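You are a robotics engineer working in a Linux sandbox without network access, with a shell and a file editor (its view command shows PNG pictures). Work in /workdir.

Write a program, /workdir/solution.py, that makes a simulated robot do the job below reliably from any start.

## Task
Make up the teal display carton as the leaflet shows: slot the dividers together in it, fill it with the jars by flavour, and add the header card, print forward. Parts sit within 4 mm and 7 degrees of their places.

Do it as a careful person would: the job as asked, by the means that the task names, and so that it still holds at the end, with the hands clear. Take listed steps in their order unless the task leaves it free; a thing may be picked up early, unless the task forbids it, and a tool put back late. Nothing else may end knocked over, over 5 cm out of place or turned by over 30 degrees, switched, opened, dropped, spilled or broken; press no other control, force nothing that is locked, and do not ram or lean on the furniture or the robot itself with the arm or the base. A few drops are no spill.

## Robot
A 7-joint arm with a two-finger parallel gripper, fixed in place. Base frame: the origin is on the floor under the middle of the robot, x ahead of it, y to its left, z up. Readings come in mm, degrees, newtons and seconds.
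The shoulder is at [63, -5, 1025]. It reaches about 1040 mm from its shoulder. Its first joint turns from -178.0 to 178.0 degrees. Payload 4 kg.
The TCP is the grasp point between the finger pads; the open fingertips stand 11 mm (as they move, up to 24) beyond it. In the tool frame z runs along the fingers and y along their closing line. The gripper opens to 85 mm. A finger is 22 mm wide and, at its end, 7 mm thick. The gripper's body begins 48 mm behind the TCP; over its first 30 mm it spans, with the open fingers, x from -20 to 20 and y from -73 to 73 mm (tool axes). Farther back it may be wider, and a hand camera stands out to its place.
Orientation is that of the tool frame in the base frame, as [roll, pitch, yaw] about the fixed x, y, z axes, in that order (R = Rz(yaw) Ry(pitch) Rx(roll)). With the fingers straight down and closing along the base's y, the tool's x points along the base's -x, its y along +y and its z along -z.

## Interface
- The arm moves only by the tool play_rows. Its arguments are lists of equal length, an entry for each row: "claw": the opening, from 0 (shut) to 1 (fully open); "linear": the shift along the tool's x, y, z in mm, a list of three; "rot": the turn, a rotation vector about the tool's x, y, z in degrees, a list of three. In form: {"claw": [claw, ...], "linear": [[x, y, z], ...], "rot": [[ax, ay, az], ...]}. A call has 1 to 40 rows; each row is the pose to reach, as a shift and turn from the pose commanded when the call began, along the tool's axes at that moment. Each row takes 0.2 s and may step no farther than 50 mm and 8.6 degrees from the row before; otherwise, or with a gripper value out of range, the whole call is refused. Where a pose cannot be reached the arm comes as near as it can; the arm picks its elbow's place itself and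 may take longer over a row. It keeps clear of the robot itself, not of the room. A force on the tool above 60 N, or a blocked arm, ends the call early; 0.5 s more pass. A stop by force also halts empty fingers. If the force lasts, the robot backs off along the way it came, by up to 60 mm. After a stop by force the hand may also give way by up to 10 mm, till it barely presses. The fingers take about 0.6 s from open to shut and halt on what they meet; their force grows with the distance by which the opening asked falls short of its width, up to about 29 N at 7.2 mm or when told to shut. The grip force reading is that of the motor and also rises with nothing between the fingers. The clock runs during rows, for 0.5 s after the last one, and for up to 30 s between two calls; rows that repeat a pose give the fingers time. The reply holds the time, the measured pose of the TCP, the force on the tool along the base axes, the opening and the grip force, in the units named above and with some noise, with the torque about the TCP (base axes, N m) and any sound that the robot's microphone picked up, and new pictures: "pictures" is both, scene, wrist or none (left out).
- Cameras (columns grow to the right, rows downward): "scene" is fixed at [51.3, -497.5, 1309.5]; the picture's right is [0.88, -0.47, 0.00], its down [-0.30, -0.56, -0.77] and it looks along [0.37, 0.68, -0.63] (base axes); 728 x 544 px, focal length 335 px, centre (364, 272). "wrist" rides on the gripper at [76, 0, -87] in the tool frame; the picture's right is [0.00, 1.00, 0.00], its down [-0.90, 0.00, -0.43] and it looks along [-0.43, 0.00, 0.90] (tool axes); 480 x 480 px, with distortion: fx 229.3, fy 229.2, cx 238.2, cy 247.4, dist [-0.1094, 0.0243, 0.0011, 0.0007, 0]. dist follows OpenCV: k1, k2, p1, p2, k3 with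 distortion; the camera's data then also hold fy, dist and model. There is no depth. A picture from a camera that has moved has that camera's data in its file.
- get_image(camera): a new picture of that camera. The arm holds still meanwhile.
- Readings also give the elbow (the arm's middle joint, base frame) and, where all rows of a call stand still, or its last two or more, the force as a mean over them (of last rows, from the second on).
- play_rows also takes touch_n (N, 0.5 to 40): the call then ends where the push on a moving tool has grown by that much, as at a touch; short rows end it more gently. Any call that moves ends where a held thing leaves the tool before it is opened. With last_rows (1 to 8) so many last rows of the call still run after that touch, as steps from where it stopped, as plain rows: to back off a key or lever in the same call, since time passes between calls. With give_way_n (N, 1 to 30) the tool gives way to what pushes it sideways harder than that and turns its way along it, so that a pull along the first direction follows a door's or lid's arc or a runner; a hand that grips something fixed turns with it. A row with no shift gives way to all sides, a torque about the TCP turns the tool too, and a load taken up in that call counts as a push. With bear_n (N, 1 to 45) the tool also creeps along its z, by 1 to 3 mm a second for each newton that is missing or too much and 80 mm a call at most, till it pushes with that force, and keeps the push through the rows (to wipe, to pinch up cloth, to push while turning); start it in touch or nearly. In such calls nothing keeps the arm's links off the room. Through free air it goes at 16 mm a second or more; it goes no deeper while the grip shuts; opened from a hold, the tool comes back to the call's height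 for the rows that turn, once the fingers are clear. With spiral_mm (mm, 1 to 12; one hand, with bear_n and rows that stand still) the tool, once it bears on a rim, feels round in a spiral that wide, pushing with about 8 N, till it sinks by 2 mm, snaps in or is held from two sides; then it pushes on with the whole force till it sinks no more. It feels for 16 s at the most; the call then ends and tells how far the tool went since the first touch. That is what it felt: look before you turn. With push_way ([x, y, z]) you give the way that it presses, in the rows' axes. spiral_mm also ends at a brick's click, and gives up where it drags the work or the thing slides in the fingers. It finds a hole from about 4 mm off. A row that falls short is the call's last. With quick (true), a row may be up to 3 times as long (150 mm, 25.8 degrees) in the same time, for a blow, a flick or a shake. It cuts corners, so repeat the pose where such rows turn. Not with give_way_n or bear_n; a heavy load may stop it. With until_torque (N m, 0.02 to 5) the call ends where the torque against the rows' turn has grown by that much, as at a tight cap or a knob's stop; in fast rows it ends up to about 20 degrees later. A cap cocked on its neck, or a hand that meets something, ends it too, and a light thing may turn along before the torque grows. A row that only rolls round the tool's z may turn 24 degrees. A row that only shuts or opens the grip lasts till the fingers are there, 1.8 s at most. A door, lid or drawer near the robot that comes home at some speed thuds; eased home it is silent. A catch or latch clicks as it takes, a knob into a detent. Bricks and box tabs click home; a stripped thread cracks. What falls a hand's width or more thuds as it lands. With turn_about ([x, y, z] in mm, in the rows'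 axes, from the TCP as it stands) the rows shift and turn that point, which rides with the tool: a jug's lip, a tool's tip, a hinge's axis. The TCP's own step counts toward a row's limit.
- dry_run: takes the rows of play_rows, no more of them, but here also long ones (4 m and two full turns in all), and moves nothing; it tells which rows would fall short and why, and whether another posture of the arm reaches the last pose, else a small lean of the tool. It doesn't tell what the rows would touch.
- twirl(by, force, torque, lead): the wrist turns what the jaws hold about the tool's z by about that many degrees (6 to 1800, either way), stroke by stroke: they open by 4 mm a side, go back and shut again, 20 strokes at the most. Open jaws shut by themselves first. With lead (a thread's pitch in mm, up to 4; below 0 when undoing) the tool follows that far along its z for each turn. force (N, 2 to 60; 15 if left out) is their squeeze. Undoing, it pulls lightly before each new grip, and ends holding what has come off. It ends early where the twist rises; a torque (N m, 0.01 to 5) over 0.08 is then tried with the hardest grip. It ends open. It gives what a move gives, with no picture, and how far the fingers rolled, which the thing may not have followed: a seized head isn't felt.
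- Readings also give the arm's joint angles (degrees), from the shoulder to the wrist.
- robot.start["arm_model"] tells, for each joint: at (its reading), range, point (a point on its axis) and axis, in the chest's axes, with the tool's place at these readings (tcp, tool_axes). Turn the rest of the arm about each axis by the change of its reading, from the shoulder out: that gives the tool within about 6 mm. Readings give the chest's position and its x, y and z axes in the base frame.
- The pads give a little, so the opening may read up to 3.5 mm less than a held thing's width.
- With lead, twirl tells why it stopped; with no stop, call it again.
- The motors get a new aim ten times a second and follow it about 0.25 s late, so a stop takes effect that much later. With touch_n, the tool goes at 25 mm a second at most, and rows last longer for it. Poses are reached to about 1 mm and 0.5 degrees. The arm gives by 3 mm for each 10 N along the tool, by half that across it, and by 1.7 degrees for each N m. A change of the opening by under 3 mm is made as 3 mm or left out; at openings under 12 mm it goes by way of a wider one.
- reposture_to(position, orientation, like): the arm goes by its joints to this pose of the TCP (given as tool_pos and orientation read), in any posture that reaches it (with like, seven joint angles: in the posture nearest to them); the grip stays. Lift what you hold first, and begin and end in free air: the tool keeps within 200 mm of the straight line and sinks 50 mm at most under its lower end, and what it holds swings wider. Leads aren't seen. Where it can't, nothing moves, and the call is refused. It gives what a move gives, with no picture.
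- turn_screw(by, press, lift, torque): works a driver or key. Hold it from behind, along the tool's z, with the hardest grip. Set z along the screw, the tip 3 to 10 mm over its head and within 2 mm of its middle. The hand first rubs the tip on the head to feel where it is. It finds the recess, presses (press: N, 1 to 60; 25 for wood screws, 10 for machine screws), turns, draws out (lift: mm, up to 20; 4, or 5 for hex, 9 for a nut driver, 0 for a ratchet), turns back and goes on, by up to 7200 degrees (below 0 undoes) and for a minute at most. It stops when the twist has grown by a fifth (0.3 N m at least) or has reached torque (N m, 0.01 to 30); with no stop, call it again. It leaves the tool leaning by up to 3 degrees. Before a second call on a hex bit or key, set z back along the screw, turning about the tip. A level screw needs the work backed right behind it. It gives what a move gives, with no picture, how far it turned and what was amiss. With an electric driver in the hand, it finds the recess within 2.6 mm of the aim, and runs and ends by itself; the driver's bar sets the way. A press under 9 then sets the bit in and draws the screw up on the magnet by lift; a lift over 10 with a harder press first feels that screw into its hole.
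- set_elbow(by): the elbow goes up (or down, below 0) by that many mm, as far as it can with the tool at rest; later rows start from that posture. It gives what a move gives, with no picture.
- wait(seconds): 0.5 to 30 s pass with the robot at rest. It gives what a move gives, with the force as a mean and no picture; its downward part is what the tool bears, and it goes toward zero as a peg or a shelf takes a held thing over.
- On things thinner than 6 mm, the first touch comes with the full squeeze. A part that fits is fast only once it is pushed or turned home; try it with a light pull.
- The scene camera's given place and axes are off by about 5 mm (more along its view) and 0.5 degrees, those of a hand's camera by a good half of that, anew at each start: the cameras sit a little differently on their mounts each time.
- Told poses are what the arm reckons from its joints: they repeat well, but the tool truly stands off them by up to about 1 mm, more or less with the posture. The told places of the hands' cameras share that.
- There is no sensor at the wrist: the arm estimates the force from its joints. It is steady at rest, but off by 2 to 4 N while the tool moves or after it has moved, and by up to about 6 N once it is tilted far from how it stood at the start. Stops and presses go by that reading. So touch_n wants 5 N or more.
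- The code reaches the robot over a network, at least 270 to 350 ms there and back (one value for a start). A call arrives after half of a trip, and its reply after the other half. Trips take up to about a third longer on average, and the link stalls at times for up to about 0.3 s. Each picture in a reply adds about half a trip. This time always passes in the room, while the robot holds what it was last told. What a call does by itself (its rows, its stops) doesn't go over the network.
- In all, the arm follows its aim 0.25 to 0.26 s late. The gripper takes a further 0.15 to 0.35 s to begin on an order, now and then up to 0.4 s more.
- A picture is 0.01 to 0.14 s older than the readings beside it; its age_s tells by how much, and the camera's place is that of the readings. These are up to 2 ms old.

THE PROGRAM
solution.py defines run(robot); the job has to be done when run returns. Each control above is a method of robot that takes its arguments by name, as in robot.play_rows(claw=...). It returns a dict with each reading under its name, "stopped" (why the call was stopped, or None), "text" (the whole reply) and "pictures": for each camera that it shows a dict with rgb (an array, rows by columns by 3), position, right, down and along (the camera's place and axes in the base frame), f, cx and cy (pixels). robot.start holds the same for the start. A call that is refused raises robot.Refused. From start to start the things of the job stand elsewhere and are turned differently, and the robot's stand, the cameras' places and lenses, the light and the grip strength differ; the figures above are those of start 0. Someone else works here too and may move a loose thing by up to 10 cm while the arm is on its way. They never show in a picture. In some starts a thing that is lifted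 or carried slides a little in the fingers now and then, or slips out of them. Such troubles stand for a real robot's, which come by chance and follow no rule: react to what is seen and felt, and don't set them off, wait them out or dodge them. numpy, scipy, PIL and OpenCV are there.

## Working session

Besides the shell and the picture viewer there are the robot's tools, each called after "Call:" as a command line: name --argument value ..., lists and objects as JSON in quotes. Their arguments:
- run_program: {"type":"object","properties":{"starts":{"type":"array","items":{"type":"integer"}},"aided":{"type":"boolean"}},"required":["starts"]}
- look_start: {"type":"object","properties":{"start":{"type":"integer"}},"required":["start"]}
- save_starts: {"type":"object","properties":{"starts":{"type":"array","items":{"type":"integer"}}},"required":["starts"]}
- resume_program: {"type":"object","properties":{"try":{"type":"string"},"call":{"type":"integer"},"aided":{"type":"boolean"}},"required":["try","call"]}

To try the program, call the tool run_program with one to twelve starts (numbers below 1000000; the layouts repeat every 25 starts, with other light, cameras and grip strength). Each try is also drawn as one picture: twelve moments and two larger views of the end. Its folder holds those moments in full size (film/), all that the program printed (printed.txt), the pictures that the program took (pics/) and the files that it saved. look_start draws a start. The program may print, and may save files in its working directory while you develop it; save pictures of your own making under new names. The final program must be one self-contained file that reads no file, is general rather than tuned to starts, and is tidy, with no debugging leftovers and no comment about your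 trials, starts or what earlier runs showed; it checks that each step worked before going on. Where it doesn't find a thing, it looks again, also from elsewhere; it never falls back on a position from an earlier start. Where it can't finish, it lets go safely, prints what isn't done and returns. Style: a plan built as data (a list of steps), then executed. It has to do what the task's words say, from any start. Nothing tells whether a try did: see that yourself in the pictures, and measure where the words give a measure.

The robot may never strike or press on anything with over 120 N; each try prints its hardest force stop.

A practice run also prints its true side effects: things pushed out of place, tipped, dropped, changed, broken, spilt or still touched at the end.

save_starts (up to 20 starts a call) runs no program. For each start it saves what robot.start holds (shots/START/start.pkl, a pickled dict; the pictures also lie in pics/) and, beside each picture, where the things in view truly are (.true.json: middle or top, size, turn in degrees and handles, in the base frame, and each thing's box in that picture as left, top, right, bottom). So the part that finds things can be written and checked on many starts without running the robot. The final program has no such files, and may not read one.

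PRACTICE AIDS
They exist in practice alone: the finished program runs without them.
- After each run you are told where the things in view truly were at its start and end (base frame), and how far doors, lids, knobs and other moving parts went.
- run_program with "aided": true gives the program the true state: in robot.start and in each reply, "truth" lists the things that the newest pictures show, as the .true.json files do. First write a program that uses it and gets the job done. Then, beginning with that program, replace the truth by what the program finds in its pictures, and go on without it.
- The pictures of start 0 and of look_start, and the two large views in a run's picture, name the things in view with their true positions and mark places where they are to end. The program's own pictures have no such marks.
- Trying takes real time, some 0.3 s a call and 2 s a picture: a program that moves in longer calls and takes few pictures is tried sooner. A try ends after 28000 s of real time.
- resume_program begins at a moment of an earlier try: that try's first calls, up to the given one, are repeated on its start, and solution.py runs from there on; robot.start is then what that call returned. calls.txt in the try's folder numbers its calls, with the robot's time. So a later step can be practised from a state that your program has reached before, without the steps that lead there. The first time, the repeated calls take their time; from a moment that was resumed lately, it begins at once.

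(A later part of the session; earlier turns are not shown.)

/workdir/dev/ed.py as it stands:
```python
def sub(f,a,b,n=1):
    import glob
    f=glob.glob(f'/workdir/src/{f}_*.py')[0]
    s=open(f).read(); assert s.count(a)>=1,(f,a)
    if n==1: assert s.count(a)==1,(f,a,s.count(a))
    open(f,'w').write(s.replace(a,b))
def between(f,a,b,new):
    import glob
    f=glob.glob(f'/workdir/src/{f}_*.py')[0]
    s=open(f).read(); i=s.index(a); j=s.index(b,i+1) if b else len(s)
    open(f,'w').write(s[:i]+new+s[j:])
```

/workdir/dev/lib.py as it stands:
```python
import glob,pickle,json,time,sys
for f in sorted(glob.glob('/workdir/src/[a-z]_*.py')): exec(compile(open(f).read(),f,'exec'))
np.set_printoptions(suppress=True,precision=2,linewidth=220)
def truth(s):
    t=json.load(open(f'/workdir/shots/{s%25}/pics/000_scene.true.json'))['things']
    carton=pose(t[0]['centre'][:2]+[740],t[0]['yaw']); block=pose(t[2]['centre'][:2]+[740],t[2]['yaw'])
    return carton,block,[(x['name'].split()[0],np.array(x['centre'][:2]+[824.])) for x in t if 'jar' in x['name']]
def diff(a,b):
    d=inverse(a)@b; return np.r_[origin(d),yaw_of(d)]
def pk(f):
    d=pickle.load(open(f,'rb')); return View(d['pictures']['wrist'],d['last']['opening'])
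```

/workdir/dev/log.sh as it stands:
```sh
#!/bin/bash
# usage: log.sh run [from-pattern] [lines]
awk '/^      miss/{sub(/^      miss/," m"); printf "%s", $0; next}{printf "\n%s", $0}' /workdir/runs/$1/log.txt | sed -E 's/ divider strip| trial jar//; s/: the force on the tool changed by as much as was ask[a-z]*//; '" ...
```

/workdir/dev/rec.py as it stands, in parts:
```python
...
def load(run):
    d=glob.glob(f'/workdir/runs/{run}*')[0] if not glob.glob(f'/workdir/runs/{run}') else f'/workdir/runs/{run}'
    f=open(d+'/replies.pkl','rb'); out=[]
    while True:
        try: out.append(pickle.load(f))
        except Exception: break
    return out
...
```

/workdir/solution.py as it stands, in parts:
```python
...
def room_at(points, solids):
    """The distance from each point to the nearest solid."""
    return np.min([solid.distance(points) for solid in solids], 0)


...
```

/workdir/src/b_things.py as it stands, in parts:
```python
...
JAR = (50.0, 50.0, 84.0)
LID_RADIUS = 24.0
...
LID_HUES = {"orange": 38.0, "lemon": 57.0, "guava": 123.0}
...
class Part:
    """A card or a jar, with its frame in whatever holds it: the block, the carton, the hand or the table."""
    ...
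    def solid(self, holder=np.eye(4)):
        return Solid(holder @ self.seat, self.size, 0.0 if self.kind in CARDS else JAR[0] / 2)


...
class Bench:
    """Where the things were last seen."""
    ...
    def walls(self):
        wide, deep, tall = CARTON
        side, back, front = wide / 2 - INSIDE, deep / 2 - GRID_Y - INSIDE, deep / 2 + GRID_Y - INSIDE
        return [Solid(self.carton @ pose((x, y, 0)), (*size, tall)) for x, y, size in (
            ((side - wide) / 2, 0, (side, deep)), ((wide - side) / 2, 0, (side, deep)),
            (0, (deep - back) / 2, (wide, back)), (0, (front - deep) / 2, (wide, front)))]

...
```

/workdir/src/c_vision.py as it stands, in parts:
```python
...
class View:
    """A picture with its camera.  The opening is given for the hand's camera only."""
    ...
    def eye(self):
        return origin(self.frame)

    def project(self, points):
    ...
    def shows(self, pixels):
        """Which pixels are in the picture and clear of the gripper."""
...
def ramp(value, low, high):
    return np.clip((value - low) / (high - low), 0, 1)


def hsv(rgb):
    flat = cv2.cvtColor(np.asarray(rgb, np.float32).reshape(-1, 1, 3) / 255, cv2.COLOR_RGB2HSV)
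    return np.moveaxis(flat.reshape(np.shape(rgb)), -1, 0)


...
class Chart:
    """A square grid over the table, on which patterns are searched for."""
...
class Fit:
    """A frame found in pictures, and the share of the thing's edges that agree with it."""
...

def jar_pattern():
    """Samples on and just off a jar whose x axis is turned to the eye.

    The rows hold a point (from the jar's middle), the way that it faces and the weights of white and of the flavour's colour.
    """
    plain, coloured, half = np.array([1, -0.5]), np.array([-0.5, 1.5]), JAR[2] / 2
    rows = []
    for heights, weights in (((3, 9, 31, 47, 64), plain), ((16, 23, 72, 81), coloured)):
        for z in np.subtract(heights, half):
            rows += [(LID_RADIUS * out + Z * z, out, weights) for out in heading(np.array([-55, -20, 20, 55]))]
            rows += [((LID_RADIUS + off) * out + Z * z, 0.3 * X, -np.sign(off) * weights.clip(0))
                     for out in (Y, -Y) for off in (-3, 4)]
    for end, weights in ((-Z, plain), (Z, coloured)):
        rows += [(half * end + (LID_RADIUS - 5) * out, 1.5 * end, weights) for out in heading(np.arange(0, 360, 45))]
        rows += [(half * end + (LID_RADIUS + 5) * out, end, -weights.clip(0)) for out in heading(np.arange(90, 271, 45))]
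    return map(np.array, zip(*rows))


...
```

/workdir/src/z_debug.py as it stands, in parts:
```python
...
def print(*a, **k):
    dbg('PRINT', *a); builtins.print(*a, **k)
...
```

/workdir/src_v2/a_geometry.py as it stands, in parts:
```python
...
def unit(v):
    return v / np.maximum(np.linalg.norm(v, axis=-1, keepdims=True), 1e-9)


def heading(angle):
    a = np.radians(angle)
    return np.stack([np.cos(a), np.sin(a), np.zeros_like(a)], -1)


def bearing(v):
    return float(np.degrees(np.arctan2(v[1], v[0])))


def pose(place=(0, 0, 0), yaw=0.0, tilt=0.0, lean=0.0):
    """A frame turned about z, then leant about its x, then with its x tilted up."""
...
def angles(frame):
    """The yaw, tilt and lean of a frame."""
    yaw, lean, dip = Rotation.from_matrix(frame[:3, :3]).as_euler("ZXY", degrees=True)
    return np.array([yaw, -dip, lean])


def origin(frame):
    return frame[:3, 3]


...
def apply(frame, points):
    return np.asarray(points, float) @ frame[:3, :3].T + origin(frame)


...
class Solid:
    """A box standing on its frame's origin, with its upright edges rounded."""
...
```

View /workdir/dev/m.png

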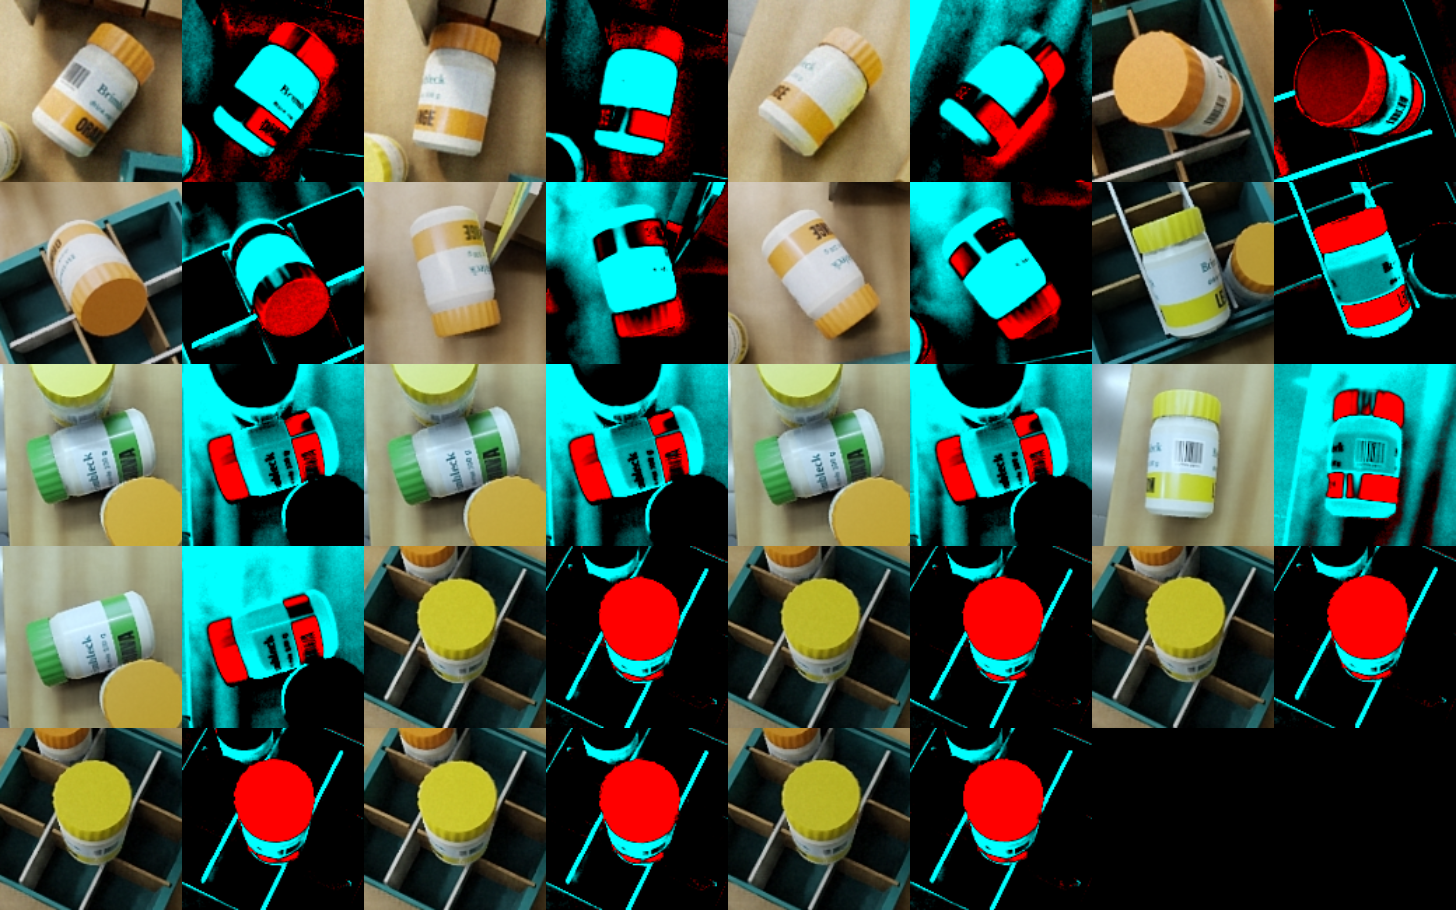

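```bash
cd /workdir/dev && python3 - <<'E'
from ed import *
between('c','def jar_pattern():',None,'''def shades(rgb, hue):
    """How pale each pixel is, and how strongly it has a hue."""
    seen, saturation, value = hsv(rgb)
    unlike_white = (rgb[..., :2].max(-1) - rgb[..., ::2].min(-1)) / (255 * value + 1)
    tint = saturation * ramp(np.abs(seen - hue), 7 + hue / 6, hue / 7)
    return np.dstack([ramp(unlike_white, 0.5, 0) * ramp(value, 0.12, 0.35), tint * ramp(value, 0.1, 0.25)])


def jar_edges():
    """Samples of the edges of a jar whose x axis is turned to the eye.

    The rows hold a point (from the jar's middle), the way that it faces, the way across the edge,
    and how the two shades fall that way.
    """
    pale, tint, half = np.array([1.0, 0.0]), np.array([0.0, 1.5]), JAR[2] / 2
    front, rows = heading(np.linspace(-65, 65, 7)), []
    for z, across in ((12.5, -Z), (27, Z), (68, -Z)):
        rows += [(LID_RADIUS * out + Z * (z - half), out, across, fall) for out in front for fall in (tint, -pale)]
    for z, fall in ((6, pale), (20, tint), (34, pale), (47, pale), (60, pale), (73, tint), (79, tint)):
        rows += [(LID_RADIUS * out + Z * (z - half), X, out, fall) for out in (Y, -Y)]
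    for end, fall, radius in ((-Z, pale, LID_RADIUS - 1), (Z, tint, LID_RADIUS)):
        rows += [(half * end - radius * out, 2 * end, 0.7 * (end - out), fall) for out in front]
        rows += [(half * end + radius * out, 0.7 * out - end, end, fall) for out in front]
    return map(np.array, zip(*rows))


class JarSearch:
    """Finds a jar in any attitude by its white and coloured bands."""

    def __init__(self, views, hue):
        self.views = views
        self.shades = [shades(cv2.GaussianBlur(view.rgb, (0, 0), 0.7), hue) for view in views]
        self.points, self.normals, self.across, self.falls = jar_edges()

    def places(self, near, span, table, solids):
        """The free places around which the views show most of both white and the colour."""
        places = np.vstack([Chart(near, span, 8).points.reshape(-1, 3) + Z * (table + z) for z in range(25, 120, 10)])
        mixed = []
        for view, shade in zip(self.views, self.shades):
            pixels = view.project(places)
            column, row = np.int32(pixels.clip(0, np.subtract(shade.shape[1::-1], 1))).T
            borders = cv2.blur(ramp(-(shade - cv2.blur(shade, (9, 9))).prod(-1), 0, 0.02), (35, 35))
            mixed.append(np.where(view.shows(pixels), np.minimum(borders[row, column], 0.2), np.nan))
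        score = np.nansum(mixed, 0) / (np.isfinite(mixed).sum(0) + 1)
        return places[np.argsort(-score * (room_at(places, solids) > 15))[:2000]]

    def likeness(self, middles, axes, reach):
        """How clearly the views show the edges of jars, from samples so far to either side of them."""
        total = count = 0
        for view, shade in zip(self.views, self.shades):
            sight = unit(view.eye - middles)
            side = unit(np.cross(axes, sight))
            bases = np.stack([np.cross(side, axes), side, axes], 1)
            pixels = [view.project(middles[:, None] + (self.points + s * reach * self.across) @ bases) for s in (-1, 1)]
            inner, outer = (cv2.remap(shade, np.float32(one), None, cv2.INTER_LINEAR) for one in pixels)
            facing = np.maximum(np.einsum("nij,nj->ni", bases, sight) @ self.normals.T, 0) * view.shows(pixels[0])
            total += (facing * np.tanh(3 * ((inner - outer) * self.falls).sum(-1))).sum(1)
            count += facing.sum(1)
        return total / (count + 15)

    def best(self, near, span, table, solids):
        """The best match clear of the solids, found by mutation and selection."""
        def score(reach):
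            return self.likeness(middles, axes, reach) * (room_at(middles, solids) > 15) * (middles[:, 2] > table + 20)

        random = np.random.default_rng(len(self.views))
        middles, axes = random.choice(self.places(near, span, table, solids), 20000), unit(random.normal(size=(20000, 3)))
        for spread, reach, kept in np.geomspace((7, 7, 400), (0.4, 2.5, 10), 15):
            chosen = np.resize(np.argsort(-score(reach))[:int(kept)], 2000)
            middles = middles[chosen] + random.normal(0, spread, (2000, 3))
            axes = unit(axes[chosen] + random.normal(0, spread / 30, (2000, 3)))
        share, middle, axis = max(zip(score(2.5), middles, axes), key=lambda found: found[0])
        return Fit(share, pose(middle, bearing(-axis), np.degrees(np.arccos(axis[2]))) @ pose(-Z * JAR[2] / 2))


''')
E
cat > u6.py <<'E'
from lib import *
D=pickle.load(open('strays.pkl','rb')); k=int(sys.argv[1]); seen=set()
for i,d in enumerate(D):
    key=(d['run'],tuple(np.round(np.array(d['jar']['centre'])/8)),len(d['ids']))
    if key in seen: continue
    seen.add(key)
    if len(seen)%4//2!=k: continue
    views=[View(*p,d['corr']) for p in d['pics']]; kind=d['jar']['name'].split()[0]; c=np.array(d['jar']['centre'])
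    solids=Bench(d['carton']).walls()+[Part(o['name'].split()[0],pose(np.array(o['centre'])-Z*(75 if 'header' in o['name'] else 42),o['yaw'])).solid() for o in d['others']]
    S=JarSearch(views,LID_HUES[kind]+d['cast']); t=time.time()
    near,span=(origin(d['carton']),520) if len(views)>2 else (c,40)
    f=S.best(near,span,740,solids); t=time.time()-t
    g=S.best(near,max(span,200),740,solids+[Solid(pose(c-Z*35),(70,70,70),35)])
    print(i,d['run'][-8:],len(views),kind[0],f'{f.share:.2f} false {g.share:.2f}',(apply(f.frame,Z*42)-c).round(),angles(f.frame)[:2].round(),d['jar']['tilt'],f'{t:.0f}s',flush=True)
E
(python3 u6.py 0 > a.txt & python3 u6.py 1 > b.txt; wait); sort -n a.txt b.txt
```

```text
0 _start17 5 l 0.68 false 0.35 [0. 2. 4.] [165.  89.] 90 6s
1 _start18 5 o 0.79 false 0.29 [-2. -0.  2.] [-125.   67.] 68 6s
2 _start21 5 o 0.59 false 0.30 [ 2.  1. -2.] [-173.   85.] 89 4s
3 _start21 2 o 0.78 false 0.41 [-2.  0.  2.] [-172.   92.] 89 2s
4 _start21 5 o 0.49 false 0.30 [ 1. -0. -2.] [-145.   89.] 90 6s
5 _start21 2 o 0.77 false 0.37 [-2. -1.  0.] [-142.   94.] 90 2s
6 _start21 2 o 0.63 false 0.39 [-0.  1. -3.] [-159.   90.] 90 3s
7 start100 2 o 0.53 false 0.44 [-0. -3.  2.] [-46.  33.] 32 2s
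8 start102 5 o 0.60 false 0.28 [-0.  1.  1.] [49. 59.] 57 4s
9 start102 2 o 0.65 false 0.48 [ 1.  1. -0.] [49. 59.] 57 2s
10 start102 5 o 0.49 false 0.34 [1. 3. 2.] [ 59. 100.] 90 5s
11 start102 2 o 0.73 false 0.42 [-0.  1.  1.] [58. 92.] 90 2s
12 start102 5 o 0.66 false 0.34 [-1.  0.  2.] [75. 92.] 90 7s
13 start102 2 o 0.77 false 0.40 [0. 1. 1.] [75. 95.] 90 3s
14 start104 5 l 0.82 false 0.31 [-0.  0.  2.] [-132.   62.] 61 5s
15 start104 2 l 0.74 false 0.38 [-1.  0.  2.] [-133.   61.] 61 2s
16 start104 5 g 0.56 false 0.43 [-10.   7.   2.] [149.  91.] 90 6s
17 start104 2 g 0.69 false 0.44 [-1.  0.  4.] [-31.  90.] 90 3s
20 start104 5 l 0.49 false 0.30 [-1. -2.  1.] [-129.   92.] 90 6s
22 start104 2 l 0.73 false 0.44 [-2. -1.  3.] [-129.   93.] 90 3s
24 start105 5 l 0.58 false 0.34 [ 2. -1. -3.] [176.   3.] 0 7s
25 start105 2 l 0.54 false 0.35 [ 1. -0. -3.] [-146.    2.] 0 3s
```

```bash
cd /workdir && grep -A3 -E "^  #13[5-7] " runs/018_start102/log.txt | grep -v TRUE | cut -c1-220 | grep -E "#|miss"; grep -E "^  #10[1-5] " runs/018_start21/log.txt | cut -c1-200; cd dev; python3 - <<'E'
import rec
R=rec.load('018_start102'); print(R[136][2]['text'][:900])
E
grep -l dry_run *.py ../runs/*/solution.py | head; grep -h -i -m3 "posture" ../runs/00[1-5]*/printed.txt | cut -c1-400 | head
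```

```text
  #135 play_ 2  t562 [613.1 -83.8 775.2] F [-0.6 -1.3 0.5] op 49.60 q [139 -58 142 83 17 49 -98]  
      miss [-0.08 -0.37 -0.36] [-0.16 -0.1 0.01]
  #136 play_ 23  t566 [646.6 47.9 920.7] F [-1 0.9 -2.9] op 49.20 q [175 -71 104 76 101 118 -133]  
      miss [18.44 -78.59 -11.37] [-11.02 26.4 -5.92]
  #137 play_ 8  t568 [647.1 47.3 920.5] F [-1.3 0.1 -1.5] op 49.20 q [175 -71 105 76 102 117 -134]  
      miss [18.45 -78.46 -12.16] [-10.36 26.06 -5.98]
  #101 play_ 2  t411 [648.3 -2.3 771.4] F [-0.9 0.5 1.5] op 49.70 q [2 62 16 59 -24 73 29]  
  #102 play_ 29  t418 [628.4 181.9 904.6] F [1.4 1.3 -0.6] op 49.70 q [76 88 82 71 -9 65 -91]  
  #103 play_ 30 T t425 [628.6 181.4 803.3] F [1.3 -0.3 -0.6] op 49.70 q [75 98 79 66 -13 65 -98] stopped in row 30: the force on the tool changed by as much as was ask 
  #104 play_ 2  t427 [628.6 181.5 803.3] F [1.4 -0.2 -0.7] op 70.50 q [75 98 79 66 -13 65 -98]  
  #105 play_ 5  t428 [628.7 182.6 853.3] F [1.2 -0.1 -2.7] op 70.50 q [76 93 80 69 -11 65 -95]  
time: 566.4
tool_pos: [646.6, 47.9, 920.7]
orientation: [-180.0, -48.5, -72.4]
wrist_force: [-1.0, 0.9, -2.9]
ft_torque: [-0.33, -0.1, 0.09]
opening: 49.2
gripper_force: 24.7
joint angles: [175.4, -71.1, 104.5, 75.6, 101.4, 117.5, -133.2]
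elbow: [456.1, -19.0, 1167.1]
out of reach, approached as far as the arm can: row 17 (row 17: joint 1, 6 at its end (1 is at the shoulder); short by 20.0 mm and 7.0 degrees)
joints allow a turn about the tool's z of: [40.0, -300.0]
chest position: [-0.1, -0.2, 1025.2]
chest axes: [[1.0, 0.0, 0.0], [0.0, 1.0, 0.0], [0.0, 0.0, 1.0]]
../runs/007_start15/solution.py
```

```bash
cd /workdir && W=150 dev/log.sh 018_start101 "slot in the back" 400 | grep -vE "fit_carton|note_|TRUE (orange|lemon|guava|header|white)" | head -150
```

```text
===== slot in the back brown divider
  #14 play_ 15 P t50 [678 145.9 879.3] F [1.6 -0.4 -0.1] op 14.80   m [-0.41 0.38 0.19] [0.13 0.01 -0.1]
sight_block <769.8 -7.3 739.6|-166.0 -0.0 0.0> moved <-0.4 0.3 0.0|-0.3 -0.0 0.0> [0.74 0.71 0.87 0.84 0.94] [-0.12 -0.08 0.05 0.08 0.4] [0.14 0 -0.09
  #15 set_e 0  t54 [678.8 144.5 879.4] F [-0.1 0.1 -1.6] op 14.80  
  #16 play_ 15 P t57 [748.5 71.7 833.5] F [-0.6 -0.4 0.5] op 14.80   m [-0.22 -0.32 -0.09] [-0.06 -0.1 -0.05]
sight_block <769.9 -7.4 739.6|-166.0 -0.0 0.0> moved <-0.0 0.2 0.0|-0.0 -0.0 0.0> [0.8 0.8 0.92 0.91 0.94] [-0.27 -0.14 0.12 0.21 0.51] [0.34 0.21 -0.
  #17 play_ 13 T t61 [749.3 71.4 791.9] F [-0.1 0.4 0.4] op 14.80   m [0.25 -0.75 -0.66] [0.13 0 -0.06]
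  #18 play_ 2  t63 [749.4 71.8 792.5] F [1.6 1.3 0.3] op 3.20  
      TRUE brown (759.0, 32.0, 771.0) -166.00 0 m [0.46 -0.24 0.05] [0.1 -0.1 -0.05]
grasp brown card 3.20
  #19 play_ 5  t65 [749 71.8 824.8] F [0.2 -0.1 -1.5] op 0.00 stopped in row 5: the held thing left the tool; the commanded pose is  
      TRUE brown (748.0, 72.0, 771.0) -166.00 0
PRINT Could not slot in the back brown divider: the brown card has slipped out of the fingers
  #20 play_ 16 P t69 [459.6 -140.6 1089.9] F [0.2 0.8 -0.7] op 0.00   m [0.12 -0.03 0.27] [0.25 0 0.21]
  #21 play_ 9 P t73 [476.6 77.8 1089.2] F [1.1 0.3 0.1] op 0.00   m [-0.11 -0.18 -0.42] [-0.06 0.1 -0.09]
  #22 play_ 11 P t76 [355.7 -121.9 1089.7] F [0.3 0.6 -1] op 0.00   m [-0.01 0.09 0.09] [0.19 -0 -0.11]
  #23 play_ 15 P t82 [679.9 144.9 878.7] F [-0.8 -1.1 -0.8] op 14.80   m [-0.11 -0.16 -0.72] [-0.26 -0.19 0.05]
find_card [0.71]
  #24 play_ 4 P t84 [679.9 144.9 878.8] F [-0.8 -1.1 -0.8] op 14.80   m [-0.06 0.15 -0.64] [-0.26 -0.19 0.05]
sight_block <769.6 -7.9 739.6|-166.0 -0.0 0.0> moved <1.1 0.1 0.0|-0.3 -0.0 0.0> [0.71 0.87 0.89 0.82 0.74] [-0.15 0.07 0.24 0.17 0.11] [-0.05 -0 0.04
  #25 play_ 15 P t89 [748.4 71.4 833.4] F [-0.6 0.6 -1.4] op 14.80   m [0.09 0.02 -0.22] [0.17 -0.1 0.01]
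sight_block <769.9 -8.0 739.6|-166.0 -0.0 0.0> moved <-0.2 0.2 0.0|0.0 -0.0 0.0> [0.78 0.92 0.92 0.89 0.8] [-0.13 -0.01 0.16 0.44 0.21] [0.19 0 -0.38 
  #26 play_ 13 T t93 [748.4 71.5 792.2] F [0.9 1.2 1.2] op 14.80   m [-0.03 0.14 -0.32] [0.04 0 -0.03]
  #27 play_ 2  t95 [748.4 71.6 792.6] F [0.9 1.3 1.4] op 3.20   m [0.05 0.21 0.14] [0.03 0 -0.03]
grasp brown card 3.20
  #28 play_ 5  t97 [748.6 70.4 825.5] F [0.3 1.1 -1.1] op 2.90  
      TRUE brown (748.0, 71.0, 804.0) -166.00 0
  #29 play_ 24 P t102 [633.9 -218.2 862.8] F [0.4 0.5 0.7] op 2.90  
      TRUE brown (633.0, -218.0, 841.0) -144.00 0 m [0.34 -0.62 0.16] [0.18 -0 -0.13]
HELD brown <635.0 -217.3 840.8|-144.0 -0.0 -0.2>
sight_carton <620.1 -197.4 739.6|-143.9 -0.0 0.0> moved <-0.1 0.2 0.0|-0.0 -0.0 0.0> 0.98
  #30 play_ 20 T t108 [630.9 -214.5 840.5] F [-0.8 0.6 1.8] op 2.90 stopped in row 20 
      TRUE brown (631.0, -214.0, 819.0) -144.00 1 m [1.24 -0.2 9.82] [0.19 -0 -0.11]
squared -0.10
  #31 play_ 4 P t110 [630.9 -214.2 849.5] F [0.6 0.6 -0.9] op 2.90  
      TRUE brown (631.0, -214.0, 828.0) -144.00 0 m [0.04 0.24 -1.12] [-0 -0 0]
fit_card -0.00 0.05 [17] [32]
sight_carton <620.7 -197.4 739.6|-143.9 -0.0 0.0> moved <-0.4 0.4 0.0|0.0 -0.0 0.0> 0.98
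  #32 play_ 40 T t119 [636.5 -219.1 845.3] F [-0.3 0.3 1.8] op 3.20  
      TRUE brown (635.0, -220.0, 824.0) -144.00 3 m [-0.55 -0.6 0.12] [-0.29 -0.22 0.18]
  #33 play_ 38 TP t127 [638.8 -214.3 839] F [-0.1 0.7 0.1] op 2.90  
      TRUE display carton (622.0, -196.0, 767.0) -144.00 0
      TRUE brown (637.0, -215.0, 818.0) -144.00 2 m [0.08 0.22 -1] [-0.29 0.08 0.18]
fed -0.60
sight_carton <622.4 -196.3 739.6|-143.9 -0.0 0.0> moved <-2.0 0.1 0.0|-0.1 -0.0 0.0> 0.86
  #34 play_ 40 T t136 [636.5 -214.7 836.2] F [0.5 -0.8 0] op 2.90  
      TRUE display carton (621.0, -196.0, 767.0) -144.00 0
      TRUE brown (636.0, -215.0, 815.0) -145.00 0 m [0.18 0.12 -0.81] [-0.18 -0.03 0.22]
  #35 play_ 29 T t143 [635.1 -218 831] F [-0.1 0.1 -1] op 2.90  
      TRUE display carton (621.0, -197.0, 767.0) -144.00 0
      TRUE brown (635.0, -218.0, 810.0) -144.00 1 m [-0.94 -0.53 -0.39] [-0.12 0.1 -0.17]
fed -1.70
  #36 play_ 12 T t146 [636.1 -217.2 790.9] F [-0.5 -0.5 1.6] op 2.90 stopped in row 12 
      TRUE brown (636.0, -217.0, 769.0) -144.00 0 m [0.72 -0.47 3.84] [-0.22 0.3 -0.17]
slot_in short 0.40
  #37 play_ 2  t148 [635.9 -217 790.1] F [0 -0.3 -0.3] op 14.80   m [-0.14 0.28 -0.79] [-0 -0.5 -0]
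  #38 play_ 11 P t151 [635.6 -217.3 880.5] F [0.3 -0.6 -0.1] op 14.80   m [-0.48 0.16 -0.18] [-0 -0.4 -0]
fit_card 0.18 -0.06 [28] [56]
===== slot in the front brown divider
  #39 set_e 0  t154 [635.7 -217.5 880.8] F [0.7 0.7 -0.6] op 14.80  
  #40 play_ 15 P t158 [687.5 105.6 879.8] F [1 1.1 -1] op 14.80   m [-1.11 -1.19 1.26] [0.41 0.21 0.17]
sight_block <768.6 -8.3 739.6|-165.9 -0.0 0.0> moved <1.3 -0.0 0.0|0.1 -0.0 0.0> [0.74 0.92 1 0.81] [-0.31 0.19 0.28 -0.42] [-0.08 -0.01 -0.01 1.92]
  #41 play_ 15 P t162 [756.3 31.5 834.2] F [-0.3 0.3 -0.4] op 14.80   m [-1.04 0.67 0.72] [0.24 -0.1 0.1]
sight_block <770.0 -8.3 739.6|-166.0 -0.0 0.0> moved <-1.3 0.3 0.0|-0.1 -0.0 0.0> [0.78 0.92 0.92 0.88] [-0.23 0.08 0.14 0.68] [0.18 0.15 -0.21 2.39]
  #42 play_ 13 T t166 [757.8 31.4 792.3] F [1.1 0.2 -0.8] op 14.80   m [-0.98 0.31 -0.1] [0.01 -0.3 0.17]
  #43 play_ 2  t168 [757.9 31.4 792.6] F [1.1 0.1 -0.6] op 3.20   m [-0.65 0.22 0.21] [0.01 -0.24 0.14]
grasp brown card 3.20
  #44 play_ 5  t170 [758.5 31.4 825.2] F [-0.5 -0.9 -0.7] op 2.90  
      TRUE brown (759.0, 32.0, 803.0) -166.00 0
  #45 play_ 20 P t175 [601.2 -171.4 863] F [0.2 -0.1 -1.3] op 2.90  
      TRUE brown (602.0, -171.0, 841.0) -144.00 0 m [-0.05 0.1 0.41] [-0.03 0.2 -0.26]
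HELD brown <603.0 -170.1 841.0|-144.2 0.2 0.0>
sight_carton <622.0 -197.3 739.6|-144.0 -0.0 0.0> moved <0.9 0.6 0.0|-0.1 -0.0 0.0> 0.98
  #46 play_ 19 T t180 [598.6 -168.8 840.7] F [-0.3 -0.9 1.7] op 2.90 stopped in row 18 
      TRUE brown (599.0, -168.0, 819.0) -144.00 0 m [1.43 -0.16 10] [-0.02 0 -0.15]
squared 0.10
  #47 play_ 3 P t181 [597.8 -168.3 850] F [-0.4 0 -0.1] op 2.90  
      TRUE brown (599.0, -168.0, 828.0) -144.00 0 m [-0.44 0.87 -0.65] [-0 0.2 0]
fit_card -0.19 0.02 [18] [34]
sight_carton <622.1 -197.3 739.6|-144.1 -0.0 0.0> moved <-0.1 -0.0 0.0|-0.0 -0.0 0.0> 0.98
  #48 play_ 40 T t190 [603.3 -172.5 844.6] F [-0.4 -0.2 -0.7] op 2.90  
      TRUE display carton (622.0, -198.0, 767.0) -144.00 0
      TRUE brown (637.0, -218.0, 769.0) -144.00 0
      TRUE brown (603.0, -173.0, 823.0) -144.00 3 m [-0.36 0.25 -0.85] [-0.08 -0.12 0.26]
  #49 play_ 38 TP t199 [605.6 -169.2 839.5] F [0.3 0.2 0.2] op 2.90  
      TRUE display carton (623.0, -196.0, 767.0) -144.00 0
      TRUE brown (637.0, -216.0, 769.0) -144.00 0
      TRUE brown (605.0, -169.0, 818.0) -144.00 3 m [-0.55 -0.13 -0.72] [-0.08 -0.12 0.26]
fed 1.50
sight_carton <623.7 -195.9 739.6|-144.0 -0.0 0.0> moved <-2.1 -0.1 0.0|0.0 -0.0 0.0> 0.76
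  #50 play_ 40 T t208 [602.5 -169.3 837.9] F [1 -1.3 2.6] op 3.20  
      TRUE display carton (621.0, -195.0, 767.0) -145.00 0
      TRUE brown (636.0, -215.0, 769.0) -145.00 0
      TRUE brown (603.0, -169.0, 816.0) -144.00 2 m [-0.68 0.24 0.75] [-0.17 -0.03 0.33]
  #51 play_ 29 T t214 [603.1 -170 832.7] F [1.2 1.4 3] op 3.20  
      TRUE display carton (620.0, -195.0, 767.0) -145.00 0
      TRUE brown (635.0, -216.0, 769.0) -145.00 0
      TRUE brown (603.0, -169.0, 811.0) -144.00 5 m [1.38 0.55 0.83] [0.18 0.4 -0.16]
fed 4.30
slot_in short 42.00
  #52 play_ 4  t216 [602.2 -171 861] F [-0.1 -0.1 -0.8] op 2.90  
      TRUE display carton (621.0, -196.0, 767.0) -145.00 0
      TRUE brown (603.0, -170.0, 839.0) -144.00 5 m [-0.42 0.16 -0.86] [0.14 0.02 -0.13]
PRINT Could not slot in the front brown divider: the brown card did not go in
  #53 play_ 8 P t219 [602.2 -170.7 862.6] F [0.4 0.7 -0.8] op 2.90  
      TRUE brown (603.0, -170.0, 841.0) -144.00 5 m [-0.25 0.51 -0.07] [0.18 0.1 -0.16]
HELD brown <604.0 -169.3 840.5|-144.2 0.1 -0.2>
sight_carton <621.4 -195.5 739.6|-145.1 -0.0 0.0> moved <1.6 -1.6 0.0|-1.0 -0.0 0.0> 0.99
  #54 play_ 19 T t224 [598.4 -166.5 833] F [-1.1 0.2 5] op 2.90  
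      TRUE display carton (622.0, -193.0, 767.0) -146.00 0
      TRUE brown (637.0, -214.0, 769.0) -146.00 0
      TRUE brown (599.0, -166.0, 811.0) -145.00 5 m [0.37 -0.01 2.27] [-0.11 0.4 -0.12]
squared -7.70
  #55 play_ 4 P t225 [598.1 -166.6 848.3] F [0.3 0.4 0.7] op 2.90  
      TRUE brown (599.0, -166.0, 826.0) -145.00 5 m [-0.31 0.08 -0.53] [0.02 -0.08 0]
PRINT Could not slot in the front brown divider: the brown card sits askew in the fingers
  #56 play_ 20 P t231 [757.3 31.1 830.8] F [0.7 0 -0.8] op 2.90  
      TRUE brown (758.0, 31.0, 809.0) -166.00 5 m [-0.64 0.26 0.19] [-0.07 0 0.2]
HELD brown <759.6 31.6 808.7|-165.8 0.0 0.1>
  #57 play_ 20 T t236 [759.5 25.6 808.7] F [-0.6 0.1 -0.1] op 2.90 stopped in row 20 
      TRUE brown (760.0, 26.0, 787.0) -166.00 0 m [1.42 0.39 9.9] [-0.07 -0.8 0.2]
squared 0.00
  #58 play_ 3 P t237 [759.1 25.7 818.7] F [0.5 -1.9 -1.5] op 2.90  
      TRUE brown (760.0, 26.0, 797.0) -166.00 1 m [-0.36 0.19 0.05] [0.2 0.7 0]
fit_card 0.13 0.19 [15] [34]
  #59 play_ 40 T t247 [762.8 31.3 814.2] F [0.2 0.9 0.9] op 2.90  
      TRUE brown (761.0, 31.0, 793.0) -166.00 8 m [-0.44 -0.87 0.54] [0.3 0.4 0.1]
  #60 play_ 40 T t256 [763.1 32.2 808.1] F [-0.6 1.4 0.1] op 2.90  
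      TRUE brown (761.0, 32.0, 786.0) -166.00 8
  #61 play_ 1 TP t257 [763.2 32.2 808.1] F [-0.6 1.2 0.1] op 2.90  
fed 0.90
  #62 play_ 40 T t266 [760.3 30.9 805.6] F [0.6 0.8 0.7] op 3.20  
      TRUE brown (760.0, 31.0, 784.0) -167.00 4
  #63 play_ 30 T t274 [756.9 30.9 799.6] F [0.4 -0.4 0.1] op 2.90  
      TRUE brown (758.0, 31.0, 778.0) -167.00 1
fed 0.90
  #64 play_ 3 T t276 [757.3 31.2 793.2] F [-3.1 -0.3 6.2] op 3.20  
      TRUE brown (758.0, 31.0, 771.0) -166.00 0
slot_in short 0.50
  #65 play_ 2  t278 [757.4 31.3 793.1] F [0.3 0.6 -0.2] op 14.80  
      TRUE brown (758.0, 32.0, 771.0) -167.00 0 m [0.11 0.07 -0.12] [-0.11 -0 -0.1]
  #66 play_ 5  t279 [758.2 32.2 839.4] F [-0.1 0.3 0.2] op 14.80   m [0.58 0.73 -3.89] [-0.28 0.4 0.02]
  #67 play_ 15 P t283 [688.7 104 878.8] F [1.2 0.4 0.5] op 14.80   m [-0.28 -1.31 -0.49] [0.26 0.11 0.25]
sight_block <771.9 -8.2 739.6|-166.5 -0.0 0.0> moved <-1.9 0.4 0.0|-0.5 -0.0 0.0> [0.87 0.84 0.78 0.71] [0.09 0.06 -0.57 -0.06] [-0.08 -0.13 3.15 0.33
  #68 play_ 15 P t288 [760.3 31.4 833.2] F [-0.1 0.8 -0.7] op 14.80   m [-0.63 0.01 -0.33] [0.04 -0.1 0.03]
sight_block <773.2 -7.9 739.6|-166.5 -0.0 0.0> moved <-1.3 0.0 0.0|-0.0 -0.0 0.0> [0.92 0.92 0.85 0.64] [-0.14 -0.01 0.57 0.05] [0 -0.39 3.15 0.55]
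  #69 play_ 13 T t292 [761.7 31.7 791.4] F [-0.3 -0.3 -0.1] op 14.80   m [-0.5 -0.13 -1.07] [0.26 -0.1 0.02]
  #70 play_ 2  t294 [761.8 31.7 792.3] F [-0.6 0 -0.1] op 3.20  
      TRUE brown (759.0, 31.0, 771.0) -167.00 0 m [-0.2 -0.14 0.03] [0.2 -0.08 -0.09]
grasp brown card 3.20
```

```bash
cd /workdir && W=135 dev/log.sh 018_start101 "#71 " 400 | grep -vE "fit_carton|note_|TRUE (orange|lemon|guava|header|white)|TRUE brown \(63" | sed -E 's/ m \[.*//; s/\.0([,)])/\1/g; s/play_ //' | head -130; grep -E "^  #" runs/018_start102/log.txt | sed -n '98,135p' | sed -E 's/F \[.*q /q /; s/stopped.*//' | awk 'NR%2==0'
```

```text
  #71 5  t296 [762 32.5 824.7] F [0.7 1.5 0.5] op 2.90  
      TRUE brown (759, 31, 804) -166.00 0
  #72 20 P t300 [601.8 -170.5 862.4] F [0.3 0.7 -0.5] op 2.90  
      TRUE brown (599, -172, 841) -145.00 0
HELD brown <603.2 -169.5 840.7|-145.1 -0.0 0.0>
sight_carton <623.3 -193.7 739.6|-145.8 -0.0 0.0> moved <-2.6 -0.5 0.0|-0.8 -0.0 0.0> 0.99
  #73 20 T t306 [601.7 -164.9 838.1] F [-0.2 -1.2 1.1] op 3.20 stopped in row 20 
      TRUE brown (599, -167, 817) -146.00 1
squared -2.21
  #74 4 P t307 [601.8 -164.7 850.2] F [-0.6 1.5 -0.3] op 2.90  
      TRUE brown (599, -166, 829) -146.00 1
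fit_card -0.20 -0.01 [16] [32]
sight_carton <623.3 -193.7 739.6|-145.9 -0.0 0.0> moved <-0.0 0.1 0.0|-0.0 -0.0 0.0> 0.88
  #75 40 T t317 [606 -168.3 842.4] F [0.2 -0.3 1.1] op 2.90  
      TRUE brown (602, -170, 822) -146.00 4
  #76 38 TP t325 [607.8 -163.9 837.4] F [0.6 -0.7 -0.1] op 2.90  
      TRUE display carton (625, -191, 767) -147.00 0
      TRUE brown (604, -166, 817) -146.00 4
fed 0.40
sight_carton <626.2 -191.5 739.6|-146.7 -0.0 0.0> moved <-3.6 -0.3 0.0|-0.8 -0.0 0.0> 0.88
  #77 40 T t334 [605.7 -165.1 835.2] F [1.3 -1.1 2] op 3.20  
      TRUE display carton (623, -190, 767) -147.00 0
      TRUE brown (602, -167, 814) -147.00 3
  #78 30 T t341 [605.3 -165.2 830.5] F [1 -0.4 2.5] op 2.90  
      TRUE display carton (622, -190, 767) -147.00 0
      TRUE brown (603, -167, 810) -147.00 6
fed 3.00
  #79 12 T t343 [604.6 -165.2 828.9] F [-0.4 0.8 0.1] op 3.20 stopped in row 3 
      TRUE brown (602, -167, 809) -147.00 7
slot_in short 40.80
  #80 4  t344 [604.7 -166.2 859.9] F [0.3 -0.7 -0.5] op 2.90  
      TRUE brown (602, -168, 840) -147.00 7
PRINT Could not slot in the front brown divider: the brown card did not go in
  #81 4 P t346 [606.6 -166.2 860] F [-1.4 0.9 -0.6] op 2.90  
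      TRUE brown (604, -167, 840) -147.00 6
HELD brown <608.2 -165.1 840.5|-146.6 -0.5 -0.2>
sight_carton <623.2 -190.0 739.6|-147.1 -0.0 0.0> moved <1.6 -2.9 0.0|-0.4 -0.0 0.0> 0.98
  #82 19 T t351 [601.7 -160.3 829.9] F [0.3 0.6 3.3] op 2.90  
      TRUE brown (599, -162, 810) -147.00 7
squared -8.20
  #83 4 P t353 [601.4 -160.5 846.2] F [0 -0.3 0.1] op 2.90  
      TRUE brown (599, -162, 826) -147.00 6
PRINT Could not slot in the front brown divider: the brown card sits askew in the fingers
  #84 20 P t358 [761.4 31.9 829] F [-0.4 -0.8 0.1] op 2.90  
      TRUE brown (759, 31, 806) -167.00 6
HELD brown <763.2 32.3 809.5|-166.5 -0.4 0.2>
  #85 20 T t363 [764.1 24.9 809.7] F [-0.6 -0.6 1.2] op 2.90 stopped in row 20 
      TRUE brown (761, 24, 787) -166.00 0
squared 3.61
  #86 3 P t364 [764 25.7 818.8] F [-0.4 0.2 1.2] op 2.90  
      TRUE brown (761, 25, 796) -166.00 0
fit_card 0.20 0.15 [18] [34]
  #87 40 T t374 [766.4 34.9 815.1] F [0 -2.4 1] op 3.20  
      TRUE brown (761, 34, 793) -167.00 8
  #88 40 T t382 [766.6 33.4 808.7] F [0.6 0.6 -0.5] op 2.90  
      TRUE brown (761, 32, 787) -167.00 8
  #89 2 TP t384 [766.6 33.4 808.8] F [0.5 0.8 -0.3] op 2.90  
fed -0.40
  #90 40 T t393 [764.1 32.3 806.7] F [-1.5 -0.8 -0.3] op 3.20  
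  #91 30 T t400 [761.1 32.5 800.9] F [-1 1.5 0.3] op 3.20  
      TRUE brown (758, 32, 778) -167.00 1
fed 0.20
  #92 3 T t401 [761.3 31.9 793.8] F [-3.1 0.6 5.7] op 3.20  
      TRUE brown (759, 31, 771) -167.00 1
slot_in short 0.10
  #93 2  t403 [761.2 31.8 793.7] F [0.3 -0.6 -0.3] op 14.80  
  #94 5  t405 [761.8 32 839.9] F [-1.2 -0.6 -0.3] op 14.80  
  #95 15 P t409 [693.2 106.1 878.4] F [-0.3 0.1 0.6] op 14.80  
sight_block <774.3 -7.4 739.6|-166.9 -0.0 0.0> moved <-1.2 -0.3 0.0|-0.4 -0.0 0.0> [0.87 0.92 0.87 0.58] [-0.08 -0.01 -0.4 0.08] [-0.04
  #96 15 P t414 [763.2 32.8 832.6] F [1.3 0.5 -0.2] op 14.80  
sight_block <775.6 -7.1 739.6|-166.9 -0.0 0.0> moved <-1.3 0.0 0.0|0.0 -0.0 0.0> [0.92 0.92 0.89 0.62] [-0.17 -0.12 0.93 0.09] [-0.01 -
  #97 13 T t418 [764.8 32.7 791.1] F [-0.7 -0.3 -2] op 14.80  
  #98 2  t420 [764.8 32.8 791.1] F [-0.7 -0.3 -1.8] op 2.90  
      TRUE brown (758, 31, 771) -167.00 0
grasp brown card 2.90
  #99 5  t421 [764.5 32.6 824.2] F [-0.3 0.1 -0.4] op 4.80  
      TRUE brown (759, 32, 771) -167.00 0
  #100 20 P t423 [765.1 32.4 842.4] F [-0.2 -1.4 -0.1] op 0.00 stopped in row 1: the held thing left the tool; the commanded pose
PRINT Could not slot in the front brown divider: the brown card has slipped out of the fingers
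  #101 15 P t427 [462.2 -136.2 1089.5] F [1.2 0.6 -1.2] op 0.00  
  #102 9 P t430 [474.8 83.6 1089.6] F [-0.7 1.5 -0.3] op 0.00  
  #103 11 P t433 [357.6 -117.6 1090.1] F [-0.4 -0.1 -0.7] op 0.00  
  #104 15 P t439 [696.3 105.7 879.2] F [0.1 -0.6 0.2] op 14.80  
find_card [0.03 0.61]
  #105 4 P t442 [696.3 105.6 879.2] F [0.1 -0.7 0.2] op 14.80  
sight_block <774.6 -7.6 739.6|-167.0 -0.0 0.0> moved <0.9 -0.6 0.0|-0.5 -0.0 0.0> [0.87 0.92 0.83 0.58] [-0.02 -0.11 -0.36 0.01] [-0.06
  #106 15 P t446 [764.4 32 833.6] F [1.1 0.9 0.5] op 14.80  
sight_block <775.8 -7.4 739.6|-167.0 -0.0 0.0> moved <-1.1 0.1 0.0|-0.0 -0.0 0.0> [0.92 0.92 0.86 0.68] [-0.13 -0.17 0.79 0.02] [0.03 -
  #107 13 T t450 [764.9 32 792.7] F [-0.5 -0.7 -0.5] op 14.80  
  #108 2  t452 [764.8 32.5 792.6] F [-0.8 0.5 -0.1] op 2.90  
grasp brown card 2.90
  #109 5  t454 [765 32.2 825.1] F [0.6 0.3 -0.5] op 2.90  
      TRUE brown (759, 31, 803) -167.00 0
  #110 20 P t458 [603.6 -163.5 862.8] F [-0.1 -0.9 0.2] op 2.90  
      TRUE brown (599, -166, 841) -147.00 0
HELD brown <605.0 -162.6 840.8|-147.1 0.2 0.0>
sight_carton <623.0 -190.0 739.6|-147.1 -0.0 0.0> moved <-0.1 0.7 0.0|-0.0 -0.0 0.0> 0.99
  #111 19 T t463 [602.8 -159.6 833.1] F [0.9 1.6 2.9] op 2.90  
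      TRUE brown (598, -162, 812) -147.00 5
squared -7.51
  #112 4 P t465 [601.5 -160.2 848] F [-0.6 -0.3 0] op 2.90  
      TRUE display carton (621, -190, 767) -147.00 0
      TRUE brown (597, -163, 827) -147.00 5
PRINT Could not slot in the front brown divider: the brown card sits askew in the fingers
  #113 20 P t470 [764.8 32.1 830.3] F [-0.5 -0.2 0.3] op 2.90  
      TRUE brown (759, 31, 809) -167.00 4
HELD brown <766.5 32.5 808.3|-167.0 -0.1 0.1>
  #114 19 T t476 [767 26.2 808.7] F [-0.2 -0.3 0.9] op 2.90 stopped in row 19 
      TRUE brown (762, 25, 787) -167.00 0
squared 0.10
  #115 3 P t477 [766.6 26 817.7] F [0.8 -1.3 -0.7] op 2.90  
      TRUE brown (761, 25, 796) -167.00 1
fit_card 0.40 0.25 [19] [32]
  #116 40 T t486 [769.9 31 812.7] F [-1.4 0.7 -0.4] op 2.90  
      TRUE brown (762, 29, 792) -167.00 8
  #117 40 T t495 [770.1 33.2 807.9] F [0.5 -1.6 0.4] op 3.20  
      TRUE brown (762, 31, 787) -167.00 8
  #118 2 TP t496 [770 33.2 807.9] F [0.3 -1.7 0.4] op 3.20  
      TRUE brown (762, 32, 787) -167.00 8
fed 0.10
  #119 40 T t506 [766.5 32.5 805.1] F [-0.4 1.1 0.1] op 3.20  
      TRUE brown (760, 31, 784) -166.00 4
  #120 30 T t512 [764.6 31.4 799.7] F [1 -1 0.5] op 2.90  
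      TRUE brown (759, 30, 778) -167.00 1
fed 0.20
  #121 3 T t514 [765 32.2 792.9] F [-3.5 -2.3 5.7] op 3.20  
      TRUE brown (759, 31, 772) -167.00 1
slot_in short 0.20
  #122 2  t516 [765.1 32.3 792.7] F [-0.3 -1.3 0.1] op 14.80  
  #123 5  t518 [765.1 32.9 839.3] F [-0.6 0.5 -0.6] op 14.80  
  #99 play_ 22 P t403 [646.7 -231.2 927.9] q [-14 41 14 71 -12 57 11] the held thing left the tool 
  #101 play_ 9 P t409 [452.7 31.3 1091] q [6 -12 2 119 -1 38 2]  
  #103 play_ 9 P t416 [328.2 -291.3 1090.4] q [-20 -13 22 119 12 39 -11]  
  #105 play_ 15 P t428 [503.4 -245 923] q [-47 28 -0 104 -43 46 102]  
  #107 set_e 0  t439 [554.3 -109.5 922.6] q [23 29 26 105 27 39 -86]  
  #109 play_ 24 T t448 [583.7 -216.1 823.9] q [-43 52 2 87 -56 60 -49]  
  #111 play_ 27 P t457 [708.1 93.9 911.7] q [6 43 -7 70 9 53 -15] the held thing left the tool 
  #113 play_ 9 P t464 [453.5 32.6 1089.7] q [1 -11 -3 119 -2 37 2]  
  #115 play_ 9 P t471 [327.5 -289.5 1089.4] q [-25 -13 18 119 10 38 -9]  
  #117 play_ 11 P t482 [380.1 -1.5 1089.4] q [-3 -5 -2 104 -0 73 1]  
  #119 play_ 16 P t494 [596 37 895.8] q [41 38 45 96 -15 44 -43]  
  #121 play_ 23 T t506 [639.6 -36.9 771.8] q [8 56 39 86 -63 60 -63]  
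  #123 play_ 27 P t512 [613.2 28.1 936.9] q [44 53 59 71 -16 75 -85] the held thing left the tool 
  #125 play_ 13 P t518 [418.1 -168.2 1089.8] q [35 -19 43 120 32 44 -32]  
  #127 play_ 11 P t525 [341.9 -151.6 1090.2] q [45 -8 65 102 8 78 -9]  
  #129 play_ 8 P t533 [243 -263.3 1090.1] q [30 -17 66 103 18 78 -22]  
  #131 set_e 0  t545 [557.9 -114 896.5] q [142 -31 162 100 -12 42 70]  
  #133 play_ 13  t554 [613.7 -84 858.7] q [138 -51 139 80 14 58 -99]  
  #135 play_ 2  t562 [613.1 -83.8 775.2] q [139 -58 142 83 17 49 -98]  
```

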